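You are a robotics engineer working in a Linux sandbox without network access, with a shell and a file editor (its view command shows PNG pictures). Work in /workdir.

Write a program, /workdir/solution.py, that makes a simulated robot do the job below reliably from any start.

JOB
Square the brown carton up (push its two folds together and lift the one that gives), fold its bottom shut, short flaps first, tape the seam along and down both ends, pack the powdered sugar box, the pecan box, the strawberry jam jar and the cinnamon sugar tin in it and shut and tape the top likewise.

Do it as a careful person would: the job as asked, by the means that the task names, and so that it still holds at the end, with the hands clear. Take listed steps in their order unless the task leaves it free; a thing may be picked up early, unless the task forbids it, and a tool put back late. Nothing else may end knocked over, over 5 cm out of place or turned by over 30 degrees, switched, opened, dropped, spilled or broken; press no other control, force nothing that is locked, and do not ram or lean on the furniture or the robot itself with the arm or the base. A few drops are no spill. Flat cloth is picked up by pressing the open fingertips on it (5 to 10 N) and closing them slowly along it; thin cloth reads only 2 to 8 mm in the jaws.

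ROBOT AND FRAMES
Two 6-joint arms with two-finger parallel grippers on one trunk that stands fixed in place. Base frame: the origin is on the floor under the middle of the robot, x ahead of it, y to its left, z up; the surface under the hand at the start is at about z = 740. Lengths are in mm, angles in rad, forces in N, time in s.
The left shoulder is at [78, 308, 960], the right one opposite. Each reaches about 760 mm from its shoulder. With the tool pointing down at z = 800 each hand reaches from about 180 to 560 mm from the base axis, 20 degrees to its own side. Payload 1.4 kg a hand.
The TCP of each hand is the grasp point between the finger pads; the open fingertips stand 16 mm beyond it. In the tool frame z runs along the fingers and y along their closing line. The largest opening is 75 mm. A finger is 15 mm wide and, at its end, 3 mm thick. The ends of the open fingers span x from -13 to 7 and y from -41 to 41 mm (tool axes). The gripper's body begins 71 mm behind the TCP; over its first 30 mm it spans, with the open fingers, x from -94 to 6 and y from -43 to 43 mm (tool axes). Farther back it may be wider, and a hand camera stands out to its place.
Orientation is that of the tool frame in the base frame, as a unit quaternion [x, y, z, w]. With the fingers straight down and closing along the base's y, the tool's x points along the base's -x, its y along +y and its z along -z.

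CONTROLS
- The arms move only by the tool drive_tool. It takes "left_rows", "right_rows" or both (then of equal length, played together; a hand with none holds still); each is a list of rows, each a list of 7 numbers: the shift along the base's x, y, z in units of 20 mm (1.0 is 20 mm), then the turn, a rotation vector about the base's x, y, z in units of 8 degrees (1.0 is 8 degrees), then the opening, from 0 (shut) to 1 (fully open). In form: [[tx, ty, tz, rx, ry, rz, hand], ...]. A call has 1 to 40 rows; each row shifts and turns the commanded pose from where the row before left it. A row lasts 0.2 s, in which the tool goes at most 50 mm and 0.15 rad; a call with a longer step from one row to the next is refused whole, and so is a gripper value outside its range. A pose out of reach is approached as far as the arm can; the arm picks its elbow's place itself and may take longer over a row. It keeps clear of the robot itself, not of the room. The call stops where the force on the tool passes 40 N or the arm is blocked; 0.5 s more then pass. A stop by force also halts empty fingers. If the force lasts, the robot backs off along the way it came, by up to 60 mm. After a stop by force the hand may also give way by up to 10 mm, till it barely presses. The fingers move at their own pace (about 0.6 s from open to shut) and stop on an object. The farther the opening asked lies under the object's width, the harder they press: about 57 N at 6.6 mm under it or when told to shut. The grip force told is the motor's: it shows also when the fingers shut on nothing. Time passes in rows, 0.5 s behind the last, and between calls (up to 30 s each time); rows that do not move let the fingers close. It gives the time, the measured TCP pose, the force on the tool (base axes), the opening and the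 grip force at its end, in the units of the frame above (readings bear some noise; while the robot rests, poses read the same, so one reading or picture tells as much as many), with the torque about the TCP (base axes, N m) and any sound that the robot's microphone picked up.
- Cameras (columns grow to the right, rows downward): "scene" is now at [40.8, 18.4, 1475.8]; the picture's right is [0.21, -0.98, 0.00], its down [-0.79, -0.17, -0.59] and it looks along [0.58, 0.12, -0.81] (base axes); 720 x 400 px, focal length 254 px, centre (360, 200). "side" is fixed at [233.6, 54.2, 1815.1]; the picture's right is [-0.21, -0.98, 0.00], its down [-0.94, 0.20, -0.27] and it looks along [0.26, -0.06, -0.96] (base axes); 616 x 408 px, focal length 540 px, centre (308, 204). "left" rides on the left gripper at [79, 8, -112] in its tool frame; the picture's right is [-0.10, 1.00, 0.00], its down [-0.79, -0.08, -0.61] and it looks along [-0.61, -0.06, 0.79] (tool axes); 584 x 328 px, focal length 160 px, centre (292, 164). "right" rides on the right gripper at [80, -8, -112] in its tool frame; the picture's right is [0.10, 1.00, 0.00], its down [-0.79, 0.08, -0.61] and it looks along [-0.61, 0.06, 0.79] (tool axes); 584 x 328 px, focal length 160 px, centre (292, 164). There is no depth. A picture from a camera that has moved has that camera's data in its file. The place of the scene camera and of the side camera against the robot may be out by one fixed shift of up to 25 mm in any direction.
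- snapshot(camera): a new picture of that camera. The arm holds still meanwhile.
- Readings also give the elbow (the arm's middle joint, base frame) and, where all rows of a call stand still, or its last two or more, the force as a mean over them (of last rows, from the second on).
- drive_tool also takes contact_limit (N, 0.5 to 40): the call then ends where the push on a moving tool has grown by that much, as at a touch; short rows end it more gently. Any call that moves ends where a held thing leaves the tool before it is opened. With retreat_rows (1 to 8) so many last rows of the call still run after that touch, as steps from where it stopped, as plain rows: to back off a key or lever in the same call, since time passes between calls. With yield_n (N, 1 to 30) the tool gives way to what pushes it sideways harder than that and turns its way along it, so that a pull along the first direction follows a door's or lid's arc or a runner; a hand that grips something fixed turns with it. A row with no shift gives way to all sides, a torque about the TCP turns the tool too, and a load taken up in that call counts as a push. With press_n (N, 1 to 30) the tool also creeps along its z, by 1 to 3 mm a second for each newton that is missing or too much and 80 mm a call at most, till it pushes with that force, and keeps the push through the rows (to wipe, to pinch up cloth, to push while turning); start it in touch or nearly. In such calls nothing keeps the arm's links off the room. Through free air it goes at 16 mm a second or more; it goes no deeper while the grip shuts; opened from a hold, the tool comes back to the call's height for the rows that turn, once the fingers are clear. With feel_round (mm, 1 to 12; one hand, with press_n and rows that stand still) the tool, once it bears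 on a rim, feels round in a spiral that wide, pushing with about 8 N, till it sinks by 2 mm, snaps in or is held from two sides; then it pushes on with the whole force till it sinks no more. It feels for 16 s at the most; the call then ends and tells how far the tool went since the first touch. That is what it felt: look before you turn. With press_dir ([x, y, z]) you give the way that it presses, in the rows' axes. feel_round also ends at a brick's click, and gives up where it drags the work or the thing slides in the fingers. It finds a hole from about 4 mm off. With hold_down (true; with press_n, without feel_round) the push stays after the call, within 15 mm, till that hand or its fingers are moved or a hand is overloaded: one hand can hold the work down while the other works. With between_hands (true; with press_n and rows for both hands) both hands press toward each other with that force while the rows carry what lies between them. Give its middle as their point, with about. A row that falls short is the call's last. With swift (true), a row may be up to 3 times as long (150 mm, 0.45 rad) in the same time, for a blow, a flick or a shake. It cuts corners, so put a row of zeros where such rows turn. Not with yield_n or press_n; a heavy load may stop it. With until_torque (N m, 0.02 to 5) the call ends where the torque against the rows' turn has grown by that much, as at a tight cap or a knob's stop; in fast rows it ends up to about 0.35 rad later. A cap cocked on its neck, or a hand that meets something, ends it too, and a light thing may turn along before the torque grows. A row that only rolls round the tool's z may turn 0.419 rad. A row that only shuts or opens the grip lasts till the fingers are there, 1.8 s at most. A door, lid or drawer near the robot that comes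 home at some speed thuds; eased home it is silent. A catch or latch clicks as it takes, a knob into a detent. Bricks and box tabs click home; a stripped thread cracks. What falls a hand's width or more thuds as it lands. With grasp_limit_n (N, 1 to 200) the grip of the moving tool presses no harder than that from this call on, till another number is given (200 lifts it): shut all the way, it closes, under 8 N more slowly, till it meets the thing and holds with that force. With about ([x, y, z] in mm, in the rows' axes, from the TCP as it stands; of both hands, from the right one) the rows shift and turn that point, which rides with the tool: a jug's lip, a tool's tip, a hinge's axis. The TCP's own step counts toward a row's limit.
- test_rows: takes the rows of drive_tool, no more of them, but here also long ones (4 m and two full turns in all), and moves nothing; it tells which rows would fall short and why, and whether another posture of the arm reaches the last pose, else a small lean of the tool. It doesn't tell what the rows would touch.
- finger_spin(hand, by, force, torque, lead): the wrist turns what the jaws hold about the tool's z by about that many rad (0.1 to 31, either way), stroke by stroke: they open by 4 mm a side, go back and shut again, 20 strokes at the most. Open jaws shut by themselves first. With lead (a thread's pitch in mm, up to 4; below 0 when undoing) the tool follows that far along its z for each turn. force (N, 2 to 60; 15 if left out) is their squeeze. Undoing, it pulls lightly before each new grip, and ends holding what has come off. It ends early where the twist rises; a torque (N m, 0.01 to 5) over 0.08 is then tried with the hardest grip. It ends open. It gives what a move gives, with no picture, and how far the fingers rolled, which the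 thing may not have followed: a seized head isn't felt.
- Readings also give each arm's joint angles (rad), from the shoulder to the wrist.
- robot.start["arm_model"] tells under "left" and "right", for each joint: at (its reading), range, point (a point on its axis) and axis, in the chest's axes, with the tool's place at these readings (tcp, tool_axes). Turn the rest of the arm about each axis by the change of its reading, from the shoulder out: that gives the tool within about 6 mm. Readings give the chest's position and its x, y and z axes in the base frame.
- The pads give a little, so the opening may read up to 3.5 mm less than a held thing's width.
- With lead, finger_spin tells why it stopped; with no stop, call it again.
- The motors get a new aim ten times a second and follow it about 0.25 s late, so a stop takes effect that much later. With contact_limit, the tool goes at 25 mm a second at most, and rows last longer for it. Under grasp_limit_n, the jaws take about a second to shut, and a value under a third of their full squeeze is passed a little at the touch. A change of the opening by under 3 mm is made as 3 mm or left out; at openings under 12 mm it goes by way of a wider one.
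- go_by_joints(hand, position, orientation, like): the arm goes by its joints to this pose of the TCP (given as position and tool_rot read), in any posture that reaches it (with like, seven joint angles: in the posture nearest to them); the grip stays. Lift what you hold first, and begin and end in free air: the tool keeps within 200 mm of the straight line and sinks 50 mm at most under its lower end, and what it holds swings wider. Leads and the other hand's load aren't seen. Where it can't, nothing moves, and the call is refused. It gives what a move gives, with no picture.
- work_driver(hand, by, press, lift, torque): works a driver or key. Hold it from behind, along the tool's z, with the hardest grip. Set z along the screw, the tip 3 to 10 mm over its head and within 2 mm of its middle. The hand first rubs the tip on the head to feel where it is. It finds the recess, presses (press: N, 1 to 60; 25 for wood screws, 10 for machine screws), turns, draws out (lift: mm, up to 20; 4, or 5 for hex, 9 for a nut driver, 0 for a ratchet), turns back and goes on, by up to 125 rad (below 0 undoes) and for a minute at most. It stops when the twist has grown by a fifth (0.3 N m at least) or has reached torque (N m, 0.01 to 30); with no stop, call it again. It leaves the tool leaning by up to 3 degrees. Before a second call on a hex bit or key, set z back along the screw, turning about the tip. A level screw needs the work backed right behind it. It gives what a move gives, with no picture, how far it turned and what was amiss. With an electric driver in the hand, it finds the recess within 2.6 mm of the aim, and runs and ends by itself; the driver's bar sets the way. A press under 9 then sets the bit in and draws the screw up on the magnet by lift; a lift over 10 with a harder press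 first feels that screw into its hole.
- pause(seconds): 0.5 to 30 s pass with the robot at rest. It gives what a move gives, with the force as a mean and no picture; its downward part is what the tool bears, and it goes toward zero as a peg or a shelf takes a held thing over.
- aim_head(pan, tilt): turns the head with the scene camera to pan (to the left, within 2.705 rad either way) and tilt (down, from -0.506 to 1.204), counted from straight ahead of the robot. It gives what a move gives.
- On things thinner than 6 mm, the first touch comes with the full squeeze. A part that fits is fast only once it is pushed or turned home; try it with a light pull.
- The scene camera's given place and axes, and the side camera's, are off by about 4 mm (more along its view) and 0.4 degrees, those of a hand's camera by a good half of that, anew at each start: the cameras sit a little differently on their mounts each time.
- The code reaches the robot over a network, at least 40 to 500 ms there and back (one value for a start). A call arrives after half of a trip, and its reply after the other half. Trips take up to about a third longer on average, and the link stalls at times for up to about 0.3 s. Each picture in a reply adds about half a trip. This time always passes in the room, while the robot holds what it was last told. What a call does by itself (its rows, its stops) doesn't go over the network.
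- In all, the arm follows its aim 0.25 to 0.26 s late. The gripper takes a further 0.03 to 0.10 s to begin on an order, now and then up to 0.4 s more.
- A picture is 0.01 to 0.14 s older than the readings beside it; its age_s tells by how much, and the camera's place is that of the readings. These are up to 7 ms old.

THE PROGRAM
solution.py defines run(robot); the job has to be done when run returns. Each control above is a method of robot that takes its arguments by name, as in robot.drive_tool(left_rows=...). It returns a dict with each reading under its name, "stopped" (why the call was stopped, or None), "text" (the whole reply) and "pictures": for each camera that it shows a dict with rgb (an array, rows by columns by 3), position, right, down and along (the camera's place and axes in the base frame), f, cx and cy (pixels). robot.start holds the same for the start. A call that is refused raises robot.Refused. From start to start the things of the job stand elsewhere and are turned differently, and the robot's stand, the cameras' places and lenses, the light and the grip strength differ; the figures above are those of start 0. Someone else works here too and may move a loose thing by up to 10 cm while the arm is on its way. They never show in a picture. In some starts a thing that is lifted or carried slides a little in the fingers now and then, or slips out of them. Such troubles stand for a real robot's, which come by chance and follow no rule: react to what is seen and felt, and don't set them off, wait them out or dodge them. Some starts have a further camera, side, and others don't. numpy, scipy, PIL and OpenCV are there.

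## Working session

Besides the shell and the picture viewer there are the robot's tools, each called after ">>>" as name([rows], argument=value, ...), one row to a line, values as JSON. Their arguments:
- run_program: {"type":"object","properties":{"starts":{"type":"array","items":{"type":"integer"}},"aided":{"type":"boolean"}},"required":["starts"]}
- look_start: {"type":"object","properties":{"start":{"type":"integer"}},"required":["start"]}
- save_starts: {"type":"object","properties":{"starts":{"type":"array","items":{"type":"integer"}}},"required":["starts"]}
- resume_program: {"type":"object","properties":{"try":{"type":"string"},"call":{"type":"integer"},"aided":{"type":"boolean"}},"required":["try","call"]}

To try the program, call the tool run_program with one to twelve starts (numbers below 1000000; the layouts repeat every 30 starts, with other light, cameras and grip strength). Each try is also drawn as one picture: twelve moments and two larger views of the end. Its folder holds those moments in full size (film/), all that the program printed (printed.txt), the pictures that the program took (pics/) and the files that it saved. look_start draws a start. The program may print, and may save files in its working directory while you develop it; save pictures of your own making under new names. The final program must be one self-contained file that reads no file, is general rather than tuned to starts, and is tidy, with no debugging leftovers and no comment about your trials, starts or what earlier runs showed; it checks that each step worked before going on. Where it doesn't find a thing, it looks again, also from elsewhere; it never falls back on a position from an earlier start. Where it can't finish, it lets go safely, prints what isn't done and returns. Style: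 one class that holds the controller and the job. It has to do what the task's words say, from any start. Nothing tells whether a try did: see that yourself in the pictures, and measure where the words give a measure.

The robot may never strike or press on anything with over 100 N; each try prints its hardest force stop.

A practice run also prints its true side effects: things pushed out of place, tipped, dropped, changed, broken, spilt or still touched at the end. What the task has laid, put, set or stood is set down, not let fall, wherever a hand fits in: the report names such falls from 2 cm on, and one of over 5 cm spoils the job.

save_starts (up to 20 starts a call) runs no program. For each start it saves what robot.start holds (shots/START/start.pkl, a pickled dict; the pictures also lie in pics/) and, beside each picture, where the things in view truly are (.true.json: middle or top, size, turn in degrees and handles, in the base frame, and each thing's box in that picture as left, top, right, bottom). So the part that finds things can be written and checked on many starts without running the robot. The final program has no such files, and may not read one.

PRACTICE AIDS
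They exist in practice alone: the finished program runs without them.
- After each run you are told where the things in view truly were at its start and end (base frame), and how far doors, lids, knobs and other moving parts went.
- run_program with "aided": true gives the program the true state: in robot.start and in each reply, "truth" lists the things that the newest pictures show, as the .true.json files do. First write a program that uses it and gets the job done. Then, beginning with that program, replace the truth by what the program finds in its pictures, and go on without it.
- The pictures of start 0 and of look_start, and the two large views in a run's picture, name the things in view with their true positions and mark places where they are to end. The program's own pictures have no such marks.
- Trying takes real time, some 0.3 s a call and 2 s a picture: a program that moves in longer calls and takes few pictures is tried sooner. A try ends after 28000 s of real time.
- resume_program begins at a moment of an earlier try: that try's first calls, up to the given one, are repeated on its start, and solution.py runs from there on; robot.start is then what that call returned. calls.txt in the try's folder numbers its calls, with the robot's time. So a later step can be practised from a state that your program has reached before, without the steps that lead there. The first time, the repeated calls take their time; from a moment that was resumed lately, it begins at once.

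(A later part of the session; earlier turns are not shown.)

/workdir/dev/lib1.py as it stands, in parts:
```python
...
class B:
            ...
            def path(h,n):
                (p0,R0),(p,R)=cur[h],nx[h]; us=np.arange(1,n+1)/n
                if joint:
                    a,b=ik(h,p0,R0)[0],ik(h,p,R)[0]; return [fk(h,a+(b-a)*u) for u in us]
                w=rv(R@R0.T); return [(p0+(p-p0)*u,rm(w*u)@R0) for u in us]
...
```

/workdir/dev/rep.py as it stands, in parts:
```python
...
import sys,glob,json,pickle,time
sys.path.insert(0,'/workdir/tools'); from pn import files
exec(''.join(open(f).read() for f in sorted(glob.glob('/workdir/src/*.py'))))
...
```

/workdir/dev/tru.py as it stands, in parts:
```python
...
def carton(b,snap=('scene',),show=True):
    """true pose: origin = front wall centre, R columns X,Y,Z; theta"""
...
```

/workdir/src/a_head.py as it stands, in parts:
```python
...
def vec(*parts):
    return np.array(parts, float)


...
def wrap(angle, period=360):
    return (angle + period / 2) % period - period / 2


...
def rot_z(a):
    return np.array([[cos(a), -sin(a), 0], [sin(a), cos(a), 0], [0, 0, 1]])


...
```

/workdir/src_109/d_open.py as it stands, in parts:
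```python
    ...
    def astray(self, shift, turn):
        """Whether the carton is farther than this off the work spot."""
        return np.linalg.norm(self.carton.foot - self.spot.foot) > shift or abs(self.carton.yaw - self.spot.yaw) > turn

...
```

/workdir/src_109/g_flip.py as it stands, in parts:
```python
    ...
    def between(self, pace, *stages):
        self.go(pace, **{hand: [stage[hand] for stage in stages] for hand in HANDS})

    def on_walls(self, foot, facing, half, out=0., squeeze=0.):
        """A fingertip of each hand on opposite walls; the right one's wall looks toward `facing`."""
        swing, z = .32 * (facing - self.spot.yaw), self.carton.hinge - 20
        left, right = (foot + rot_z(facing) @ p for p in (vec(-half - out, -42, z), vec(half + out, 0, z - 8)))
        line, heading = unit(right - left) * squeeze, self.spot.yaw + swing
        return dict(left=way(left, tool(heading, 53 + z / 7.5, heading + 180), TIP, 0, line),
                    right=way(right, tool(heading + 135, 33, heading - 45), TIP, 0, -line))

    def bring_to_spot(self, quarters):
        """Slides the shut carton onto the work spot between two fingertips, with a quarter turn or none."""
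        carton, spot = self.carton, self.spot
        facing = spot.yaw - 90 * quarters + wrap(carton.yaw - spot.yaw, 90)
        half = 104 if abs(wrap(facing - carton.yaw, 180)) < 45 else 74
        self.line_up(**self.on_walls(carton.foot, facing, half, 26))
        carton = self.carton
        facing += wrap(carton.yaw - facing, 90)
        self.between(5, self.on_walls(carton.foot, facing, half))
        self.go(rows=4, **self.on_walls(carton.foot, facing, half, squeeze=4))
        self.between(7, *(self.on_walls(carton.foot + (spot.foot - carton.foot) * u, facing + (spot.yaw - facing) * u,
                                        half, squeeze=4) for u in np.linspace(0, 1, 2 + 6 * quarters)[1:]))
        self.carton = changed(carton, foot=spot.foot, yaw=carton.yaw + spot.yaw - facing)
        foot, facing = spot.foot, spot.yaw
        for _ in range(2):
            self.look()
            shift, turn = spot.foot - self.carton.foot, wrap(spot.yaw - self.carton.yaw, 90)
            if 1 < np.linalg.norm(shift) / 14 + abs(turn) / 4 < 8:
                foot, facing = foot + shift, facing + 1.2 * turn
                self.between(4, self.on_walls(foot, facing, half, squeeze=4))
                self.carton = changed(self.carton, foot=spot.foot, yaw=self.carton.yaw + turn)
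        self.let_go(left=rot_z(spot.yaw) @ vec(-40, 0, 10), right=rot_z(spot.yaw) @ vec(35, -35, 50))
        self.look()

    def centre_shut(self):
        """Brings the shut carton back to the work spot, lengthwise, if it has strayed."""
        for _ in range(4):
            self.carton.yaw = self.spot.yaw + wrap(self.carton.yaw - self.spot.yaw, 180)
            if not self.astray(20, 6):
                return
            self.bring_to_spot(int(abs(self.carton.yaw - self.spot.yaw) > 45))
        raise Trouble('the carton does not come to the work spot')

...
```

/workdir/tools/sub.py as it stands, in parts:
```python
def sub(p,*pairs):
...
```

```bash
cd /workdir; cat src/f_tape.py; cat dev/aid.py | head -150
```

```text
    # ------------------------------------------------------------------ taping

    def on_gun(self, up, grip, **otherwise):
        """The right hand round the tape gun's handle, or so far over it."""
        gun = changed(self.gun, **otherwise)
        point = gun.foot + rot_z(gun.yaw) @ gun.hold.point + vec(-.08, .08, 1) * up
        return way(point, rot_z(gun.yaw) @ gun.hold.rot, grip=grip, force=ZERO)

    def aim_at_gun(self, holds, places):
        """Chooses a hold in which the arm can take the gun and bring it to some places (foot, yaw).

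        The hand turns and leans on the handle as far as the arm needs; the jaws will turn the gun along.
        """
        def option(lean, turn, hold):
            twisted = way(hold.point + UP * abs(lean) / 4, rot_z(turn) @ rot_x(lean) @ hold.rot)
            return (hold, twisted), [self.on_gun(70, OPEN, hold=twisted),
                                     *(self.on_gun(30, 0, hold=hold, foot=foot, yaw=yaw) for foot, yaw in places)]

        options = (option(*choice) for choice in product((0, -14, -26), (0, -6, 6, -12, 12, -18, -24), holds))
        hold, self.gun.hold = self.choose('right', options, enough=9)[1]
        return hold

    def take_gun(self, holds, lift, *places):
        """Comes down over the gun's handle, looking twice, grips it and lifts it."""
        gun = self.gun
        gun.seen, hold = False, self.aim_at_gun(holds, places)
        self.travel('right', self.on_gun(70, OPEN))
        if self.look_at(gun, 'right') > 45:
            raise Trouble('the tape gun has been moved')
        self.aim_at_gun([hold], ())
        self.go(12, right=[self.on_gun(70, OPEN), self.on_gun(40, OPEN)])
        if self.look_at(gun, 'right') > 25:
            raise Trouble('the tape gun has been moved')
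        self.go(10, right=[self.on_gun(38, OPEN), self.on_gun(0, OPEN)])
        if gun.home is None:
            gun.home = self.arm['right'].q - self.arm['right'].offset, hold
        self.go(rows=5, right=way(grip=0), squeeze=200)
        if abs(self.width('right') - 22) > 6:
            raise Trouble('the right fingers have missed the tape gun')
        gun.held, gun.hold = 'right', hold
        gun.foot, gun.yaw = self.gun_place(self.aim('right').point, self.aim('right').rot, hold)
        axes = rot_z(gun.yaw)
        self.load('right', [block(gun.foot, axes, *part) for part in GUN_PARTS], (4.5, gun.foot + axes @ vec(20, -5, 25)))
        self.go(12, right=self.on_gun(lift, 0))

    @staticmethod
    def gun_place(point, rot, hold):
        """Where the gun lies (foot, yaw) when the tool has this pose on it."""
        yaw = atan2(*(rot @ hold.rot.T)[1::-1, 0])
        return vec(*(point - rot_z(yaw) @ hold.point)[:2], TABLE), yaw

    def set_gun(self, place, lift):
        """Carries the gun to a place (foot, yaw) at this height, and sets it down."""
        self.gun.foot, self.gun.yaw = place
        if np.linalg.norm(self.aim('right').point - self.on_gun(lift, 0).point) > 190:
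            self.travel('right', self.on_gun(130, 0), 30)
        self.go(12, right=[self.on_gun(lift, 0), self.on_gun(8, 0)])
        self.settle('right')
        self.go(3, right=self.on_gun(-2, 0))
        self.load('right')
        self.gun.held, self.gun.seen = None, True
        self.go(rows=3, right=self.on_gun(0, 0))
        self.go(rows=4, right=way(grip=OPEN))
        self.go(15, right=self.on_gun(110, OPEN))

    def move_gun(self, place):
        if not self.gun.held:
            self.take_gun(MOVING_HOLDS, 30, place)
        self.set_gun(place, 30)

    def choose_rest(self):
        """A place for the gun that is clear of the work, and turned so that the wrist can take it for taping."""
        x, y = self.gun.foot[:2]
        y = np.clip(np.clip(self.tray.foot[1] - 730, -715, -595), y - 150, y)
        foot = vec(min(np.clip(x, 470, 530), self.edge + 225, y + 1170), y, TABLE)
        self.gun.rest = foot, atan2(foot[1] + 260, foot[0] - 100) + 62

    def gun_ready(self):
        """Whether the gun is in the hand, at its rest, or no longer needed."""
        gun = self.gun
        return (gun.held or self.sealed == 2
                or math.dist(gun.foot, gun.rest[0]) < 35 and abs(wrap(gun.yaw - gun.rest[1])) < 12)

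    def ready_gun(self):
        self.move_gun(self.gun.rest)
        self.park('right')
        self.look()

    def return_gun(self):
        if self.gun.held:
            self.set_gun(self.gun.rest, 40)

    def put_gun_back(self):
        """Lays the gun where the arm first took it."""
        q, hold = self.gun.home
        self.move_gun(self.gun_place(*self.forward('right', q + self.arm['right'].offset)[:2], hold))
        self.gun.seen = False
        if self.look_at(self.gun, 'right') > 25:
            raise Trouble('the tape gun does not lie in its place')
        self.park(*HANDS)
        self.gun.done = self.gun.seen = True

    def on_seam(self, x, z, lean, push=0., press=0.):
        """The gun's roller in the seam's plane, z above the shut flaps, the handle leaning to the right."""
        axes, hold = frame(self.along(0, -1, 0), self.along(-sin(lean), 0, -cos(lean))), self.gun.hold
        return way(self.at(x, self.veer + .6 * press, self.carton.hinge + 6 + z), axes @ hold.rot, (ROLLER - hold.point) @ hold.rot, 0,
                   self.along(push, 0, -press))

    def backstop(self, out=0., push=0.):
        """The left fingertips on the left end wall, across from the roller."""
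        return way(self.at(-104 - out, 0, self.carton.hinge - 22), self.tool(0, 62, 180), TIP, 0,
                   self.along(push, 0, 0))

    def roll(self, pace, *stops, **others):
        """Takes the roller through stops in the seam's plane, and then measures where it has got to."""
        self.go(pace, right=[self.on_seam(*stop) for stop in stops], **others)
        self.look('right')
        self.veer = np.clip(self.veer - .7 * self.place_of('right')[1], -9, 9)

    def bring_gun(self, *stop, **others):
        """Brings the roller to a stop, with a new grip on the gun if it has turned in the fingers."""
        self.veer = 0
        for last in (False, True):
            if not self.gun.held:
                self.take_gun([TAPING_HOLD], 130)
            if np.linalg.norm(self.aim('right').point - self.on_seam(*stop).point) > 45:
                self.travel('right', self.on_seam(*stop), 30)
            if self.check_hold() < 14 or last:
                return self.line_up(right=self.on_seam(*stop), **others)
            self.return_gun()

    def roll_seam(self, end, harder=0):
        """Rolls tape from the seam's right end; starts farther out, or presses harder, till it shows there."""
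        self.look()
        x, press = 84 if self.tape_shows('scene', [93])[0] else 95, 6.5 + harder
        for _ in range(4):
            self.bring_gun(x, 34, 5)
            self.roll(3, (x, 11, 5), (x, 11, 5, 0, press))
            if self.place_of('right')[2] < self.carton.hinge:
                raise Trouble('the roller has slipped off the carton')
            self.roll(4, (x, 11, 5, -1, press), ((x + end) / 2, 11, 5, -1, press))
            self.go(4, right=self.on_seam(end, 11, 5, -1, press))
            self.go(8, right=[self.on_seam(end, 11, 5), self.on_seam(end, 45, 5), self.on_seam(125, 60, 5)])
            self.look()
            inner, outer = self.tape_shows('scene', (76, 93))
            if inner and outer:
                return
            x, press, end = (x + 5, press, 60) if inner else (84 if outer else x, min(11, press + 2), end)
        raise Trouble('no tape shows on the end of the seam')

    def feel_depth(self, x):
        """Learns how far off the scene camera's depth is from the roller's touch on the end wall, which is at x."""
        miss = self.place_of('right')[0] - x
        if abs(miss) < 15:
            self.depth = np.clip(self.depth - 1.1 * miss, -14, 14)
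            self.sight_roller(self.views['scene'])

    def roll_end(self, harder):
        """Rolls tape down the right end wall while the left hand backs the carton."""
        push, top, low = 6 + harder, -18 + harder / 2, -50 - harder
        self.bring_gun(145, top, 10, left=self.backstop(40))
        self.roll(5, (122, top, 10), left=self.backstop(7))
        top -= np.clip(self.place_of('right')[2] - self.carton.hinge - top - 9, 0, 6)
        self.go(3, right=self.on_seam(115, top, 10), left=self.backstop())
        self.roll(4, (115, top, 10, -push / 2), (115, top, 10, -push),
                  left=[self.backstop(0, push / 2), self.backstop(0, push)])
        self.feel_depth(115)
        self.roll(3, (115, top + 2, 10, -push), (115, -34, 10, -push, 1))
        if self.place_of('right')[0] < 90:
            raise Trouble('the roller has slipped off the end wall')
        self.go(3, right=self.on_seam(115, low, 10, -push, 1))
        self.go(5, right=[self.on_seam(116, -47, 10), self.on_seam(135, -42, 10)],
                left=[self.backstop(), self.backstop(15)])
        self.go(12, right=[self.on_seam(135, 30, 7), self.on_seam(125, 60, 5)], left=self.backstop(60))

    def inspect_tape(self):
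        """Whether there is tape on the left end, the seam's left and right part, and the right end."""
        options = ((None, [way(self.at(x, 55, self.carton.hinge + z), self.tool(heading, tilt, heading + 180), grip=OPEN)])
                   for z, x, heading, tilt in product((-15, 15), (200, 185), (120, 100, 80), (22, 30, 38)))
        self.park('left')
        self.travel('right', self.choose('right', options, self.room(), 0, 25)[2][0])
        self.look('right')
        seam = self.tape_shows('scene', np.linspace(-93, 93, 12))
        return (self.tape_shows('scene', end=-1).all(), seam[:6].all(), seam[6:].all(),
                self.tape_shows('right', end=1).all())

    def tape_further(self):
        """Tapes what is bare on the right; when all is taped there, first turns the carton half round."""
        end = seam = False
        if not self.gun.held or self.astray(30, 9):
            self.return_gun()
            self.centre_shut()
            left_end, left, seam, end = self.inspect_tape()
            if left_end and left and seam and end:
                self.sealed, self.folded = self.sealed + 1, []
                return
            if seam and end:
                self.bring_to_spot(1)
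                self.centre_shut()
                end, seam = left_end, left
        harder = max(0, self.attempt - 1) % 3 * 1.5
        if not end:
            self.roll_end(harder)
        if not seam:
            self.roll_seam(-15, harder)
        self.return_gun()


# ======================= practice harness (never part of the final program)
import pickle, glob, sys, time, os, json
np.set_printoptions(precision=0, suppress=True, linewidth=200)
CFG = dict(stop=None, pics=True, vision=False)
NAMES = {'powdered sugar box': 'sugar', 'pecan box': 'pecan', 'strawberry jam jar': 'jar', 'cinnamon sugar tin': 'tin'}
def true_carton(T, th0=2.):
    """R, O (front wall centre), theta, flap angles by true name"""
    th = th0
    for k, f in (('left wall', lambda v: v), ('right wall', lambda v: v), ('back wall', lambda v: 180 - v)):
        if k in T: th = f(T[k]['now']); break
    u = vec(cos(th), 0, sin(th)); n = vec(-sin(th), 0, cos(th))
    W = {'front': vec(0, 0, 0), 'left': vec(-100, 0, 1.9) + 70 * u + 1.9 * n, 'right': vec(100, 0, 1.9) + 70 * u - 1.9 * n, 'back': vec(0, 0, 3.8) + 140 * u}
    M = []; Q = []
    if 'carton' in T and T['carton']['size'][2] < 10: M.append(vec(0, 0, 0)); Q.append(T['carton']['centre'])
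    for w, c in W.items():
        if w + ' wall' in T: M.append(c); Q.append(T[w + ' wall']['centre'])
        for e, s in (('bottom', -1), ('top', 1)):
            t = T.get(f'{w} {e} flap')
            if t: M.append(c + vec(0, s * (55.6 if w in ('front', 'back') else 51.8), 0)); Q.append(t['pivot'])
    if len(M) < 3: return None
    M = np.array(M); Q = np.array(Q, float)
    if np.linalg.svd(M - M.mean(0))[1][1] < 20: return None
    R = Rotation.align_vectors(Q - Q.mean(0), M - M.mean(0))[0].as_matrix(); O = Q.mean(0) - R @ M.mean(0)
    return dict(R=R, O=O, th=th, c=O + R @ (vec(0, 0, 1.9) + 70 * u), W={w: O + R @ c for w, c in W.items()}, fl={k[:-5]: t['now'] for k, t in T.items() if 'flap' in k})
def as_record(t, old=None):
    R, th = t['R'], t['th']
    if abs(R[2, 1]) > .7:
        X = R[:, 0] * np.sign(R[:, 0] @ rot_z(old.yaw if old is not None else -80)[:, 0]); yaw = atan2(X[1], X[0]); C = rot_z(yaw); end = 'top' if R[2, 1] > 0 else 'bottom'
        loc = {w: C.T @ (p - t['c']) for w, p in t['W'].items()}
        who = dict(left=min(loc, key=lambda w: loc[w][0]), right=max(loc, key=lambda w: loc[w][0]), near=min(loc, key=lambda w: loc[w][1]), far=max(loc, key=lambda w: loc[w][1]))
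        d = loc[who['far']] - loc[who['near']]
        fl = {k: t['fl'].get(f'{w} {end}', old.flaps[k] if old is not None and old.hinge else 0) for k, w in who.items()}
        return Record(foot=vec(*t['c'][:2], TABLE), yaw=yaw, shear=atan2(d[1], d[0]), hinge=HINGE_INVERTED if t['c'][2] > 835 else HINGE_UPRIGHT, flaps=fl)
    X = R[:, 0] * np.sign(-R[1, 0]); low = min(('front', 'back'), key=lambda w: t['W'][w][2])
    return Record(foot=vec(*t['W'][low][:2], TABLE), yaw=atan2(X[1], X[0]), shear=th, hinge=0, flaps={})
class Dev(Packer):
    def __init__(s, robot):
        super().__init__(robot); s.n = 0; s.th = 2.; s.t0 = time.time(); s.current = ''; s.tried = {}; s.c0 = time.process_time()
        if robot.start['t'] > 0:
            for f in sorted(glob.glob('/workdir/runs/*/marks.json'), reverse=True):
                hit = [m for m in json.load(open(f)) if -.01 < robot.start['t'] - m[0] < 31 and np.abs(vec(*m[1], *m[2]) - vec(*robot.start['left_position'], *robot.start['right_position'])).max() < 3]
                if hit: s.__dict__.update(pickle.load(open(f[:-10] + f'state{hit[-1][3]}.pkl', 'rb'))); break
            else: raise SystemExit(f'no state {robot.start["t"]} {robot.start["left_position"]} {robot.start["right_position"]}')
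        for h, a in s.arm.items(): vars(a).setdefault('held_width', s.width(h))
        s.logf = open('log.txt', 'w'); s.marks = []; s.shots = []; s.truths = robot.start.get('truth') or []; s.out = []
        if CFG.get('fresh', True): s.tried = {}
    def log(s, *a): print(*a, file=s.logf, flush=True)
    def truth(s): return {t['name'].replace('brown carton ', '').replace('brown ', ''): t for t in s.truths}
    def state(s):
        t = true_carton(s.truth(), s.th)
        if not t: return ''
        s.th = t['th']; r = as_record(t); R = t['R']; tilt = max(min(abs(R[2, i]), np.sqrt(max(0, 1 - R[2, i] ** 2))) for i in range(3))
        fl = ' '.join(f"{k[0]}{k.split()[1][0].upper()}={v:.0f}" for k, v in sorted(t['fl'].items(), key=lambda x: x[0].split()[::-1]) if abs(v) > 2.5 and not (abs(v - 90) < 1.5 and (s.sealed and 'bottom' in k or s.carton and s.carton.taped)))
        return f"| c {t['c'][0]:.0f},{t['c'][1]:.0f},{t['c'][2] - 740:.0f} yaw {r.yaw:.0f} th {r.shear:.0f} " + (f"up {np.round(R[2] * 100).astype(int).tolist()} ".replace(' ', '') + ' ' if tilt > .03 else '') + fl
    def felt(s, h):
        a = s.arm[h]; q = s.joints(h); qc = s.solve(h, *a.command)[0] + a.offset; f, sag = s.lag(h, q, np.radians(a.push) * STIFFNESS)
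        tau = STIFFNESS * np.radians(qc - q - a.trim - a.slack * f - sag)
        if a.weight: tau = tau - s.torques(h, q, UP * a.weight[0], a.weight[1])
        J = np.array([s.torques(h, q, e, a.at) for e in LEVEL]); W = 1 / (STIFFNESS * np.radians(f))
        return np.linalg.lstsq((J * W).T, tau * W, rcond=None)[0]
    def true_roller(s):
        g = s.truth().get('red tape gun'); t = true_carton(s.truth(), s.th)
        if not (g and s.gun.held and t): return ''
        G = s.gun_in_hand(s.gun.hold)[1]; u = unit(vec(*g['handles'][0]) - g['centre']); u0 = unit(vec(-94, -17, 0))
        G = Rotation.align_vectors([u, G[:, 2]], [u0, UP], [10, 1])[0].as_matrix(); c = as_record(t, s.carton)
        return 'R' + I(rot_z(c.yaw).T @ (g['centre'] + G @ (ROLLER - vec(0, 0, 29)) - c.foot) - UP * (c.hinge + 6)) + ' '
    def rel(s, h): return I(rot_z(s.carton.yaw).T @ (s.where(h) - s.carton.foot) - UP * (s.carton.hinge + 6) * (s.gun.held == h)) if s.carton else I(s.where(h))
    def call(s, control, **kw):
        r = super().call(control, **kw); s.n += 1
        if r.get('truth') is not None: s.truths = r['truth']
        f = sys._getframe(1)
        while f.f_code.co_name in ('play', 'go', 'step', 'call', 'picture', 'between', 'roll', 'look', '<listcomp>'): f = f.f_back
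        who = f.f_code.co_name + (':' + f.f_back.f_code.co_name if f.f_code.co_name in ('travel', 'settle', 'park', 'line_up', 'let_go') else f':{f.f_lineno - f.f_code.co_firstlineno}')
        if control == 'snapshot':
            s.shots.append(dict(n=s.n, cam=kw['camera'], who=who, step=s.current, truth=s.truth(), pic={k: v for k, v in r['pictures'][kw['camera']].items() if k != 'rgb'}, head=s.reply.get('head pan, tilt'),
                                state=pickle.dumps({k: getattr(s, k) for k in ('arm', 'carton', 'gun', 'things', 'tray', 'scene_error', 'doubt', 'sealed', 'edge', 'spot')}), reply={k: v for k, v in s.reply.items() if k not in ('pictures', 'truth', 'text', 'arm_model')}))
        if control == 'drive_tool':
            C = rot_z(s.carton.yaw) if s.carton else LEVEL; o = ''
            for h in HANDS:
                if h + '_rows' in kw and not who.startswith('travel') or r['stopped']: o += f"{h[0]}{s.rel(h)} e{I(C.T @ (s.where(h) - s.aim(h).point))} F{I(C.T @ s.felt(h))} w{s.width(h):.0f} "
            if o: o += s.true_roller()
            for k, v in NAMES.items():
                t = s.truth().get(k)
                if t and k == getattr(s, 'packing', '') and 'pack' in s.current: o += f"{v}{I(C.T @ (vec(*t['centre']) - s.carton.foot))} h{t['foot_top_z'][0] - 740:.0f},{t['foot_top_z'][1] - t['foot_top_z'][0]:.0f} "
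            extra = [l[:170] for l in r['text'].split('\n') if not l.startswith(('t:', 'left_', 'right_', 'chest', 'head', 'left joints', 'right joints', 'stop'))] + ([r['stopped'][:110]] if r['stopped'] else [])
            if not who.startswith(('settle', 'line_up', 'travel')) or extra or who.startswith('travel') and CFG.get('travels'): s.log(f"#{s.n} {who} {o}{s.state()}", *[' >>' + e for e in extra if e])
        return r
    def measure(s, *a, **k):
        v, s.fits = super().measure(*a, **k); return v, s.fits
    def look(s, *hands, **k):
        before = {h: s.where(h) for h in hands}; out = super().look(*hands, **k); s.nl = 0; c = s.carton; t = true_carton(s.truth(), s.th); C = rot_z(c.yaw)
        o = f'  #{s.n} look ' + ' '.join(f'{n[0]}{100 * f.share:.0f}' for n, f in s.fits.items()) + ' ' + ''.join(f'{h[0]}{s.rel(h)}d{I(C.T @ (s.where(h) - before[h]))} ' for h in hands) + s.true_roller()
        if t:
            r = as_record(t, c); o += f'err{I([*(C.T @ (c.foot - r.foot))[:2], wrap(c.yaw - r.yaw, 180), c.shear - r.shear])} ' + ('WRONG SHAPE ' if r.hinge != c.hinge else '')
            if c.hinge and r.hinge: o += ' '.join(f'{n[0]}={c.flaps[n]:.0f}/{r.flaps[n]:.0f}' for n in SIDES if abs(c.flaps[n] - r.flaps[n]) > 7 or n in k.get('flaps', ()))
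        else: o += f'c{I([*c.foot[:2], c.yaw, c.shear, c.hinge])} {I(c.flaps.values())}'
        s.log(o); return out
    def thing_err(s, thing):
        t = s.truth().get(thing.name.replace('tape', 'red tape'))
        return t and thing.foot is not None and [*(thing.foot[:2] - t['centre'][:2]), wrap(thing.yaw - t['yaw'], thing.period or .01)]
    def find(s, view, thing, *a):
        ok = super().find(view, thing, *a); e = s.thing_err(thing)
        if view.name != 'scene' or not ok or e and np.linalg.norm(e[:2]) > 18: s.log(f'  #{s.n} find {view.name[0]} {thing.name[:5]} {ok}', I(e) if e else '')
        return ok
    def look_at(s, thing, hand):
        b = s.where(hand)
        s.fits = {hand: Record(share=0, points=0)}
        try: d = super().look_at(thing, hand)
        finally: e = s.thing_err(thing); s.log(f'  #{s.n} look_at {thing.name[:5]} {hand[0]}{100 * s.fits[hand].share:.0f}/{s.fits[hand].points} d{I(s.where(hand) - b)}', I(e) if e else '')
        return d
    def calibrate(s):
        super().calibrate(); s.log('   scene', I(s.scene_error[:3]), 'offsets', *[s.arm[h].offset.round(1).tolist() for h in HANDS])
    def check_hold(s):
        a = super().check_hold(); s.log(f'  #{s.n} hold', I(s.gun.hold.point - TAPING_HOLD.point), I(turn_of(s.gun.hold.rot @ TAPING_HOLD.rot.T))); return a
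    def tape_shows(s, *a, **k):
        t = super().tape_shows(*a, **k); s.log('   tape', a[0], k, ''.join('.#'[int(x)] for x in t)); return t
    def mark(s):
        st = {k: v for k, v in s.__dict__.items() if k not in ('robot', 'reply', 'logf', 'marks', 'shots', 'truths', 'shapes', 't0', 'c0', 'out', 'views', 'fits')}
        pickle.dump(st, open(f'state{s.n}.pkl', 'wb')); r = s.reply
        s.marks.append([r['t'], list(r['left_position']), list(r['right_position']), s.n]); json.dump(s.marks, open('marks.json', 'w'))
    def choose(s, hand, options, *a, **k):
        b = super().choose(hand, options, *a, **k); f = sys._getframe(1)
        import traceback
        if b[0] < 9 and not any(k in g.f_code.co_name for g, _ in traceback.walk_stack(f) for k in ('rate_', 'better_', 'relay_', 'choose_thing', 'best_push')): s.log(f'   {f.f_code.co_name} {b[0]:.0f} {str(b[1])[:20]}')
        return b
    def choose_thing(s, things):
        b = super().choose_thing(things); s.packing = b[0].name; s.log('   chosen', b[0].name, I(b[0].foot), b[1], b[3] and I(b[3].foot), 'of', len(things)); return b
    def slide_flat(s, path):
        s.log('   slide', I([*s.carton.foot[:2], s.carton.yaw]), [I([*a[:2], b]) for a, b in path]); super().slide_flat(path)
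    def back_off(s):
        s.log('!! TROUBLE', sys.exc_info()[1]); s.troubles = getattr(s, 'troubles', 0) + 1; s.out[-1] += '!'; super().back_off()
    def take_step(s, name, step):
        if CFG['stop'] and CFG['stop'] in name or getattr(s, 'troubles', 0) > CFG.get('bad', 7): raise StopIteration
        s.current = name; s.log(f'== {name} {s.attempt} (call {s.n})'); w = name.split(); s.out.append(f"{w[0][:2]}{w[2][:2] if len(w) > 2 else ''}@{s.n}")
        super().take_step(name, step); s.mark()
    def work(s):
        s.troubles = 0
        try: super().work()
        except StopIteration: pass
        finally: pickle.dump(s.shots, open('shots.pkl', 'wb')); print(*s.out, f'end@{s.n} real {time.time() - s.t0:.0f}s cpu {time.process_time() - s.c0:.0f}', s.state())
def I(v): return '(' + ','.join(str(int(round(x))) for x in v) + ')'
def run(robot): Dev(robot).work()
```

```bash
cd /workdir; cat src/h_pack.py; tools/lg.sh 109 121 606 748 200 | grep -v "travel\|settle" | cut -d'|' -f1 | head -90
```

```text
    # ------------------------------------------------------------------ packing

    @staticmethod
    def on_thing(thing, rot, up=0.):
        """The open fingertips round the top of a thing, or so far over it."""
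        beyond = rot[:, 2] * (14, 14, 0) * bool(thing.disc)
        high = thing.size[2] - 11 - 20 * abs(rot[2, 1])
        return way(thing.foot + beyond + UP * (high + up), rot, TIP, min(OPEN, thing.size[0] + 22), ZERO)

    def choose_take(self, thing, blocks):
        """The right hand on a thing, tilted as it has to be inside the carton."""
        inward = atan2(*(self.arm['right'].base - thing.foot)[1::-1])
        cameras = [inward + by for by in (80, -80, 100, -100, 50, -50)]
        cameras = [thing.yaw + 90, thing.yaw - 90] if thing.period else cameras
        options = ((None, [self.on_thing(thing, tool(camera, 14, camera), up) for up in (0, 60)]) for camera in cameras)
        return self.choose('right', options, blocks, bare=0, enough=10)

    def relay_places(self, thing, blocks):
        """The thing as it would stand at free places on the table or the tray, with the right hand's rate there."""
        tray, places = self.thing_block(self.tray), []
        others = [part for part in blocks[1:] if not np.allclose(part[0], tray[0])]
        grid = product(np.arange(self.edge + 40, 480, 14), range(-130, 101, 14))
        for x, y in sorted(grid, key=lambda place: math.dist(place, (375, -20))):
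            inside = np.abs((vec(x, y, 0) - tray[0]) @ tray[1])[:2].max() < 100
            for yaw in range(0, thing.period or 1, 20):
                there = changed(thing, foot=vec(x, y, TABLE + 4 * inside), yaw=yaw)
                rim = there.foot + UP * 3 + thing.size * np.array([(a, b, 0) for a in (-.5, 0, .5) for b in (-.5, 0, .5)]) @ rot_z(yaw).T
                free = 90 - np.abs((rim - tray[0]) @ tray[1]).max() if inside else self.gaps(rim, [tray]).min() - 10
                if min(free, self.gaps(rim, others).min() - 12, rim[:, 0].min() - self.edge - 15) > 0:
                    places.append((self.choose_take(there, blocks)[0], there))
            if sum(worth >= 10 for worth, _ in places) > 40:
                break
        return sorted(places, key=lambda place: -min(10, place[0]))[:60]

    def choose_relay(self, thing, blocks):
        """The left hand's grasp of a thing, as upright as can be, and where it sets it for the right one."""
        outward = atan2(*(thing.foot - self.arm['left'].base)[1::-1])
        cameras = [outward + by for by in (180, 150, -150, 120, -120)]
        cameras = [thing.yaw + 90, thing.yaw - 90] if thing.period else cameras
        places, best = self.relay_places(thing, blocks), (-1e9, None, None)
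        for tilt, square in ((0, 1), (12, 1), (22, 1), (12, 0), (30, 1), (38, 1), (22, 0), (46, 1), (54, 1), (30, 0)):
            for camera in cameras:
                rot = tool(camera + 180 * (cos(camera - outward) < 0) if square else outward, tilt, camera)
                grasp = self.rate('left', [self.on_thing(thing, rot, up) for up in (0, 60)], blocks, 0, best[0])
                for (taken, there), half in product(places, range(0, 360, thing.period or 40)):
                    if min(grasp, taken) > best[0] and best[0] < 10:
                        there = changed(there, yaw=there.yaw + half)
                        ways = [self.on_thing(there, self.set_down(rot, there.yaw - thing.yaw), up) for up in (0, 60)]
                        worth = min(grasp, taken, self.rate('left', ways, blocks, 0, best[0]))
                        best = max(best, (worth, rot, there), key=lambda option: option[0])
        return best

    @staticmethod
    def set_down(rot, turn):
        """A grasp's axes, turned, and tipped so that the thing, which the jaws have aligned, stands level."""
        return rot_z(turn) @ turned(np.cross(rot[:, 1], unit(rot[:, 1] * (1, 1, 0))) * 58) @ rot

    def choose_thing(self, things):
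        """The first thing that can well be taken, the hand and its axes for it, and where the left one sets it."""
        best = (-1e9,)
        for thing in things:
            blocks = self.room(but=thing)
            worth, _, ways = self.choose_take(thing, blocks)
            options = [(worth + 3, thing, 'right', ways[0].rot, None)]
            if worth < 5:
                worth, rot, there = self.choose_relay(thing, blocks)
                options.append((worth, thing, 'left', rot, there))
            best = max(best, *options, key=lambda option: option[0])
            if best[0] >= 8:
                break
        return best[1:]

    def pick(self, thing, hand, rot):
        """Comes down over a thing, looking twice, grips it lightly and lifts it."""
        low = self.on_thing(thing, rot)
        self.travel(hand, moved(low, UP * 60))
        for up, slack in ((60, 35), (22, 14)):
            self.go(8, **{hand: moved(low, UP * up)})
            yaw = thing.yaw
            if self.look_at(thing, hand) > slack:
                raise Trouble(f'the {thing.name} has been moved')
            low = self.on_thing(thing, rot_z(thing.yaw - yaw) @ low.rot)
        self.go(6, **{hand: [moved(low, UP * 20), low]})
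        if np.linalg.norm(self.where(hand) - low.point) > 5:
            self.settle(hand)
        self.go(rows=7, squeeze=20, **{hand: way(grip=0)})
        if np.abs(self.width(hand) + 1.5 - thing.size[[0, 2 * bool(thing.period)]]).min() > 6:
            raise Trouble(f'the fingers have missed the {thing.name}')
        thing.held, thing.grasp = hand, low.rot
        self.load(hand, [self.thing_block(thing)], (1.2, thing.foot))
        self.go(10, **{hand: moved(low, UP * 60, grip=0)})

    def relay(self, thing):
        """Sets a thing down on the table or the tray."""
        hand, low = thing.held, self.on_thing(thing.relay, self.set_down(thing.grasp, thing.relay.yaw - thing.yaw))
        self.travel(hand, moved(low, UP * 50, grip=0), 25)
        self.go(8, **{hand: moved(low, UP * 14, grip=0)})
        self.settle(hand)
        self.go(3, **{hand: [moved(low, -3 * UP, grip=0), way(force=-2 * UP)]})
        self.load(hand)
        thing.held, thing.foot, thing.yaw = None, thing.relay.foot, thing.relay.yaw
        self.go(rows=4, **{hand: way(grip=low.grip, force=ZERO)})
        self.go(12, **{hand: moved(low, UP * 60)})
        self.park(hand)

    def in_carton(self, thing, high, share, grip=0.):
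        """The right fingertips over a thing's place in the carton, gone this share of the way to its row.

        Only the gripper's body enters the carton: its camera and its wrist stay above the flaps.
        """
        x, y, lean, tilt = (49, -25, -4, 14) if thing.disc else (47, 36, 15, 16)
        camera = 90 - 90 * thing.end
        rot = rot_x(lean * share ** 2 + np.interp(high, (140, 235), (0, 12))) @ tool(camera, tilt, camera)
        return way(self.at(x * thing.end, y * share, high), rot_z(self.carton.yaw) @ rot, TIP, grip)

    def stow(self, thing):
        """Stands what the right hand holds in its corner of the carton."""
        self.travel('right', self.in_carton(thing, 235, 0), 25)
        self.look()
        self.go(8, right=[self.in_carton(thing, high, 0) for high in (235, 190)])
        self.line_up(right=self.in_carton(thing, 190, 0))
        low, loose = (47.5 if thing.disc else 40) - 3.5 * thing.end, thing.size[0] + 11
        self.go(7, right=[self.in_carton(thing, *stop) for stop in ((180, 0), (115, 0), (85, 1))])
        for share, slack in ((1, 12), (1.35 if thing.disc else 1.15, 12), (1, 45)):
            self.go(4, right=[self.in_carton(thing, high, share) for high in (68, low)])
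            if self.place_of('right')[2] < low + slack:
                break
        else:
            self.go(7, right=[self.in_carton(thing, *stop) for stop in ((85, 1), (115, 0), (180, 0))])
            raise Trouble(f'the {thing.name} does not come down in the carton')
        self.load('right')
        thing.held, thing.done, thing.foot = None, True, self.where('right') * (1, 1, 0) + UP * (TABLE + 7)
        self.go(rows=4, right=self.in_carton(thing, low, share - .07, loose))
        self.go(7, right=[self.in_carton(thing, *stop, loose) for stop in ((70, .85), (110, 0), (215, 0))])

    def pack(self):
        """Takes a thing one stage on: into the carton, or first within the right hand's reach."""
        thing = next((thing for thing in self.things if thing.held), None)
        if not thing:
            self.centre_open()
            self.park(*HANDS)
            looks = (self.find_things(view, reach, toppled)
                     for reach, toppled in product((190, 400), (False, True)) for view in self.glances())
            things = next(filter(None, looks), None)
            self.face_work()
            if not things:
                raise Trouble('a thing to be packed does not show')
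            thing, hand, rot, there = self.choose_thing(things)
            thing.relay = there or changed(thing)
            self.pick(thing, hand, rot)
        if thing.held == 'left':
            self.relay(thing)
        else:
            self.stow(thing)
#609 pick:5 r(-199,61,87) e(-3,-3,-2) F(1,0,-3) w75 tin(-161,100,20) h0,40 
  #613 look_at cinna r82/53 d(3,-1,3) (9,-4,0)
!! TROUBLE the cinnamon sugar tin has been moved
#614 let_go:withdraw r(-232,81,194) e(-10,18,-2) F(1,1,-2) w75 tin(-161,100,20) h0,40 
== find the carton again 1 (call 615)
  #616 look s67 err(4,4,0,-1) n=0/0 f=-0/-1
== pack the things 6 (call 616)
   chosen cinnamon sugar tin (434,-33,740) right None of 2
#619 pick:5 r(-161,103,86) e(-5,-4,-3) F(2,0,-5) w75 tin(-161,103,20) h0,40 
  #623 look_at cinna r70/45 d(5,-1,3) (6,-5,0)
#624 pick:5 r(-152,103,51) e(-1,-1,0) F(1,0,-1) w75 tin(-161,103,20) h0,40 
  #625 look_at cinna r71/46 d(0,0,-1) (7,-3,0)
#626 pick:10 r(-152,105,28) e(-1,-2,-1) F(0,0,-1) w75 tin(-161,103,20) h0,40 
#627 pick:13 r(-152,104,25) e(-1,-2,-4) F(0,0,0) w54 tin(-162,97,20) h0,40 
#628 pick:18 r(-151,107,91) e(0,1,2) F(0,0,0) w54 tin(-163,102,83) h62,41 
  #630 look s66 err(4,4,0,-1) 
#631 stow:4 r(46,-1,190) e(-3,0,0) F(2,0,-4) w54 tin(37,-4,187) h163,48 
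  #637 look s66 r62 r(50,0,195)d(2,3,4) err(4,4,0,-1) 
#639 stow:7 r(48,-23,86) e(-1,2,1) F(1,-1,-2) w54 tin(36,-30,81) h59,43 
#640 stow:9 r(49,-19,49) e(0,6,5) F(1,-1,-3) w54 tin(37,-26,43) h22,43 
#641 stow:17 r(49,-17,48) e(0,6,4) F(1,-1,-2) w66 tin(37,-26,28) h7,41 
#642 stow:18 r(45,1,217) e(-4,1,2) F(3,1,-5) w66 tin(37,-27,27) h7,41 
== pack the things 7 (call 642)
   chosen powdered sugar box (659,273,744) left (376,-18,740) of 1
#646 pick:5 l(-296,458,82) e(0,-4,-1) F(-1,-1,1) w72 sugar(-295,453,22) h4,36 
  #650 look_at powde l78/35 d(-4,2,2) (-1,9,0)
#651 pick:5 l(-304,453,44) e(-2,-4,0) F(-1,-1,2) w72 sugar(-295,453,22) h4,36 
  #655 look_at powde l64/48 d(-5,1,-11) (-1,8,2)
#656 pick:10 l(-305,451,21) e(-3,-6,-1) F(-1,-1,2) w72 sugar(-295,453,22) h4,36 
#660 pick:13 l(-302,455,19) e(0,-2,-3) F(0,0,-1) w57 sugar(-296,453,22) h4,36 
!! TROUBLE the fingers have missed the powdered sugar box
#661 withdraw:11 l(-298,459,22) e(4,4,3) F(0,1,-4) w75 sugar(-296,453,22) h4,36 
#662 let_go:withdraw l(-322,426,127) e(-4,-1,3) F(0,0,-1) w75 sugar(-296,453,22) h4,36 
== find the carton again 2 (call 663)
  #664 look s64 err(5,3,0,-1) n=-2/-1 f=-0/-1
== pack the things 8 (call 664)
   chosen powdered sugar box (658,274,744) left (376,-18,740) of 1
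#667 pick:5 l(-288,473,80) e(-1,-4,-2) F(-1,-1,2) w72 sugar(-286,468,22) h4,36 
  #671 look_at powde l81/36 d(-1,1,4) (0,9,0)
#672 pick:5 l(-295,470,45) e(-2,-3,1) F(-1,-1,2) w72 sugar(-286,468,22) h4,36 
  #675 look_at powde l76/44 d(5,0,2) (-1,9,0)
#676 pick:10 l(-293,473,26) e(1,1,4) F(0,0,0) w72 sugar(-286,468,22) h4,36 
#677 pick:13 l(-294,473,23) e(0,1,1) F(-1,-1,2) w56 sugar(-287,468,22) h4,36 
!! TROUBLE the fingers have missed the powdered sugar box
#678 withdraw:11 l(-293,474,26) e(1,1,3) F(-1,-1,1) w75 sugar(-287,468,22) h4,36 
#679 let_go:withdraw l(-318,441,130) e(-2,-1,1) F(0,-1,1) w75 sugar(-287,468,22) h4,36 
== find the carton again 3 (call 680)
  #681 look s65 err(5,3,0,-1) n=-2/-1 f=-0/-1
== pack the things 9 (call 681)
   chosen powdered sugar box (658,274,744) left (376,-18,740) of 1
#684 pick:5 l(-287,475,84) e(1,-2,2) F(-1,-1,2) w72 sugar(-287,468,22) h4,36 
  #688 look_at powde l79/37 d(-3,3,-3) (1,8,0)
#689 pick:5 l(-295,470,45) e(-2,-3,1) F(0,-1,1) w72 sugar(-287,468,22) h4,36 
  #692 look_at powde l73/51 d(4,-1,1) (0,8,0)
#693 pick:10 l(-292,475,27) e(2,2,5) F(0,0,0) w72 sugar(-287,468,22) h4,36 
#697 pick:13 l(-295,472,22) e(-1,-1,0) F(0,0,0) w56 sugar(-288,468,22) h4,36 
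!! TROUBLE the fingers have missed the powdered sugar box
#698 withdraw:11 l(-293,474,25) e(2,2,3) F(-1,-1,1) w75 sugar(-288,468,22) h4,36 
#699 let_go:withdraw l(-317,442,130) e(-2,-2,2) F(0,0,1) w75 sugar(-288,468,22) h4,36 
== find the carton again 4 (call 700)
  #701 look s64 err(5,3,0,-1) n=-2/-1 f=-0/-1
== pack the things 10 (call 701)
   chosen powdered sugar box (658,276,744) left (376,-18,740) of 1
#704 pick:5 l(-290,472,82) e(-1,-5,0) F(-1,-1,2) w72 sugar(-289,468,22) h4,36 
  #707 look_at powde l80/29 d(8,2,2) (1,9,-1)
#708 pick:5 l(-300,466,32) e(-4,-6,-12) F(-1,-1,3) w72 sugar(-289,468,22) h4,36 
  #712 look_at powde l78/45 d(10,0,19) (1,8,0)
#713 pick:10 l(-292,474,30) e(3,2,8) F(0,0,-1) w72 sugar(-289,468,22) h4,36 
#717 pick:13 l(-294,472,23) e(1,-1,0) F(0,1,-2) w56 sugar(-290,467,22) h4,36 
!! TROUBLE the fingers have missed the powdered sugar box
#718 withdraw:11 l(-292,473,24) e(2,0,2) F(0,1,-2) w75 sugar(-290,467,22) h4,36 
#719 let_go:withdraw l(-320,441,128) e(-6,0,1) F(0,-1,1) w75 sugar(-290,467,22) h4,36 
== find the carton again 5 (call 720)
  #721 look s65 err(5,3,0,-1) n=-2/-1 f=-0/-1
== pack the things 11 (call 721)
   chosen powdered sugar box (655,277,744) left (362,-46,740) of 1
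#724 pick:5 l(-292,471,87) e(-1,-5,-2) F(-1,-1,1) w72 sugar(-290,467,22) h4,36 
  #728 look_at powde l78/30 d(17,-3,29) (0,9,0)
#729 pick:5 l(-301,469,49) e(-3,-3,-2) F(0,-1,0) w72 sugar(-290,467,22) h4,36 
  #733 look_at powde l78/35 d(5,-1,4) (-1,8,-1)
#734 pick:10 l(-295,470,35) e(3,0,6) F(-1,0,0) w72 sugar(-290,467,22) h4,36 
#738 pick:13 l(-299,467,24) e(-2,-3,-5) F(0,0,0) w49 sugar(-293,465,22) h4,36 
#739 pick:18 l(-301,469,92) e(-4,-1,3) F(0,-1,0) w49 sugar(-293,465,85) h66,37 
#742 relay:4 l(-186,50,41) e(-2,-3,2) F(-1,1,1) w49 sugar(-185,44,33) h12,41 
#745 relay:6 l(-181,56,26) e(4,3,4) F(0,0,-2) w49 sugar(-178,48,19) h0,39 
#746 relay:9 l(-182,56,23) e(3,3,1) F(0,0,0) w72 sugar(-178,48,18) h0,36 
#747 relay:10 l(-183,55,89) e(2,2,4) F(0,0,0) w72 sugar(-178,48,18) h0,36 
== pack the things 12 (call 748)
   chosen powdered sugar box (365,-54,740) right None of 1
```

```bash
cd /workdir; python3 - <<'E'
import sys; sys.path.insert(0,'/workdir/tools')
from sub import sub
sub('src/h_pack.py',("thing.size[[0, 2 * bool(thing.period)]]).min() > 6:","thing.size[[0, 2 * bool(thing.period)]]).min() > 6 + 20 * abs(rot[2, 1]):"))
sub('src/g_flip.py',
(("    def on_walls(","        line, heading ="),
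'''    def on_walls(self, foot, facing, span, out=0., squeeze=0.):
        """A fingertip of each hand on opposite walls; the right one's wall looks toward `facing`.

        The span gives the walls' distance from the middle, and how far aside the left tip is to turn the carton.
        """
        swing, z, half = .32 * (facing - self.spot.yaw), self.carton.hinge - 20, span[0] + out
        left, right = (foot + rot_z(facing) @ p for p in (vec(-half, -span[1], z), vec(half, 0, z - 8)))
'''),
("        half = 104 if abs(wrap(facing - carton.yaw, 180)) < 45 else 74\n","        span = 104 if abs(wrap(facing - carton.yaw, 180)) < 45 else 74, np.clip(spot.yaw - facing, 0, 42)\n"),
("facing, half, 26)","facing, span, 26)"),
("self.between(5, self.on_walls(carton.foot, facing, half))","self.between(5, self.on_walls(carton.foot, facing, span))"),
("**self.on_walls(carton.foot, facing, half, squeeze=4))","**self.on_walls(carton.foot, facing, span, squeeze=4))"),
("half, squeeze=4) for u","span, squeeze=4) for u"),
("self.on_walls(foot, facing, half, squeeze=4)","self.on_walls(foot, facing, span, squeeze=4)"),
(("        for _ in range(4):\n            self.carton.yaw = self.spot.yaw","                return\n            self.bring_to_spot(int"),
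'''        for moves in range(5):
            self.carton.yaw = self.spot.yaw + wrap(self.carton.yaw - self.spot.yaw, 180)
            if not self.astray(20 + 4 * moves, 6 + 1.5 * moves):
'''))
E
grep -n "on_walls\|astray" src/*.py; grep -n "def astray" -A4 src/*.py; tools/mk2.sh "bad=9"
```

```text
src/d_open.py:23:    def astray(self, shift, turn):
src/d_open.py:305:        return begun or carton.hinge and carton.shear > 78 and not self.astray(70, 18)
src/d_open.py:315:        if self.astray(10, 4):
src/f_tape.py:191:        if not self.gun.held or self.astray(30, 9):
src/g_flip.py:16:    def on_walls(self, foot, facing, span, out=0., squeeze=0.):
src/g_flip.py:32:        self.line_up(**self.on_walls(carton.foot, facing, span, 26))
src/g_flip.py:35:        self.between(5, self.on_walls(carton.foot, facing, span))
src/g_flip.py:36:        self.go(rows=4, **self.on_walls(carton.foot, facing, span, squeeze=4))
src/g_flip.py:37:        self.between(7, *(self.on_walls(carton.foot + (spot.foot - carton.foot) * u, facing + (spot.yaw - facing) * u,
src/g_flip.py:46:                self.between(4, self.on_walls(foot, facing, span, squeeze=4))
src/g_flip.py:55:            if not self.astray(20 + 4 * moves, 6 + 1.5 * moves):
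src/g_flip.py:77:            if not self.astray(20, 6):
src/d_open.py:23:    def astray(self, shift, turn):
src/d_open.py-24-        """Whether the carton is farther than this off the work spot."""
src/d_open.py-25-        return np.linalg.norm(self.carton.foot - self.spot.foot) > shift or abs(self.carton.yaw - self.spot.yaw) > turn
src/d_open.py-26-
src/d_open.py-27-    def carton_blocks(self):
```

>>> resume_program(try="109_start121", call=642, aided=true)

```text
start 121: the program ran to its end; ended at 1864 s after 365 calls; force stops 0; side effects: none; picture: runs/112_start121/film.png
truly, at the start (base frame, mm): powdered sugar box middle [652.0, 267.0, 762.0], turned 153.0 degrees; brown carton inside top [460.0, -93.0, 813.0], turned -116.0 degrees; pecan box middle [566.0, 311.0, 760.0], turned 153.0 degrees; strawberry jam jar middle [607.0, 180.0, 766.0], turned 153.0 degrees; cinnamon sugar tin middle [522.0, 223.0, 764.0], turned 153.0 degrees; brown carton back bottom flap middle [360.0, -200.0, 751.0], turned to 0.0 degrees (shut 90.0, open 0.0); brown carton front bottom flap middle [422.0, -74.0, 742.0], turned to 0.0 degrees (shut 90.0, open 0.0); brown carton right bottom flap middle [350.0, -228.0, 744.0], turned to -0.0 degrees (shut 90.0, open 0.0); brown carton left bottom flap middle [439.0, -49.0, 748.0], turned to 0.0 degrees (shut 90.0, open 0.0); brown carton back wall middle [442.0, -240.0, 751.0], turned to 178.0 degrees (shut 90.0, open 0.0); brown carton left wall middle [517.0, -88.0, 748.0], turned to 2.0 degrees (shut 90.0, open 0.0); brown carton back top flap middle [524.0, -280.0, 751.0], turned to 0.0 degrees (shut 90.0, open 0.0); brown carton front top flap middle [586.0, -155.0, 742.0], turned to 0.0 degrees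 (shut 90.0, open 0.0); brown carton left top flap middle [596.0, -126.0, 748.0], turned to 0.0 degrees (shut 90.0, open 0.0); yellow napkin middle [486.0, 599.0, 764.0], its own corners [[453.0, 629.0, 741.0], [474.0, 481.0, 745.0], [515.0, 625.0, 799.0], [494.0, 723.0, 729.0]], 22% lying open
truly, at the end (base frame, mm): brown carton middle [484.0, -193.0, 797.0], turned -56.0 degrees; powdered sugar box middle [418.0, -298.0, 765.0], turned 30.0 degrees; pecan box middle [370.0, -219.0, 763.0], turned -145.0 degrees; strawberry jam jar middle [478.0, -256.0, 769.0], turned 153.0 degrees; cinnamon sugar tin middle [416.0, -186.0, 767.0], turned 21.0 degrees; brown carton back top flap middle [392.0, -248.0, 853.0], turned to 89.7 degrees (shut 90.0, open 0.0); brown carton right top flap middle [462.0, -284.0, 849.0], turned to 89.7 degrees (shut 90.0, open 0.0); brown carton back wall middle [362.0, -268.0, 797.0], turned to 87.6 degrees (shut 90.0, open 0.0); brown carton right wall middle [480.0, -315.0, 797.0], turned to 92.4 degrees (shut 90.0, open 0.0); brown carton front top flap middle [455.0, -213.0, 853.0], turned to 90.0 degrees (shut 90.0, open 0.0); brown carton left top flap middle [385.0, -177.0, 849.0], turned to 89.7 degrees (shut 90.0, open 0.0); red tape gun middle [487.0, -535.0, 769.0], turned 18.0 degrees; brown carton back bottom flap middle [392.0, -248.0, 742.0], turned to 90.0 degrees (shut 90.0, open 0.0); yellow napkin middle [486.0, 599.0, 764.0], its own corners [[453.0, 629.0, 741.0], [474.0, 481.0, 745.0], [515.0, 625.0, 799.0], [494.0, 723.0, 729.0]], 22% lying open; brown carton left wall middle [366.0, -146.0, 797.0], turned to 92.4 degrees (shut 90.0, open 0.0); brown carton front bottom flap middle [455.0, -213.0, 742.0], turned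 to 89.9 degrees (shut 90.0, open 0.0)
truly, parts that move: brown carton back bottom flap turns from 90 (shut) to 0 (open) degrees: 0 at the start, -1.6 to 90.4 on the way, 90 at the end; brown carton front bottom flap turns from 90 (shut) to 0 (open) degrees: 0 at the start, 0 to 90.4 on the way, 89.9 at the end; brown carton right bottom flap turns from 90 (shut) to 0 (open) degrees: -0 at the start, -1.4 to 157.4 on the way, 89.7 at the end; brown carton left bottom flap turns from 90 (shut) to 0 (open) degrees: 0 at the start, 0 to 158.6 on the way, 89.7 at the end; brown carton back wall turns from 90 (shut) to 0 (open) degrees: 178 at the start, 45 to 178 on the way, 87.6 at the end; brown carton left wall turns from 90 (shut) to 0 (open) degrees: 2 at the start, 2 to 135 on the way, 92.4 at the end; brown carton back top flap turns from 90 (shut) to 0 (open) degrees: 0 at the start, -6.5 to 90.4 on the way, 89.7 at the end; brown carton front top flap turns from 90 (shut) to 0 (open) degrees: 0 at the start, -2.1 to 90.4 on the way, 90 at the end
The carton is packed, and taped at both ends.
path@642 path@670 fosh@694 fosh@711 folo@746 tato@822 tato@866 tato@978 puta@982 end@1007 real 397s cpu 39 | c 423,-231,57 yaw -56 th 88
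```

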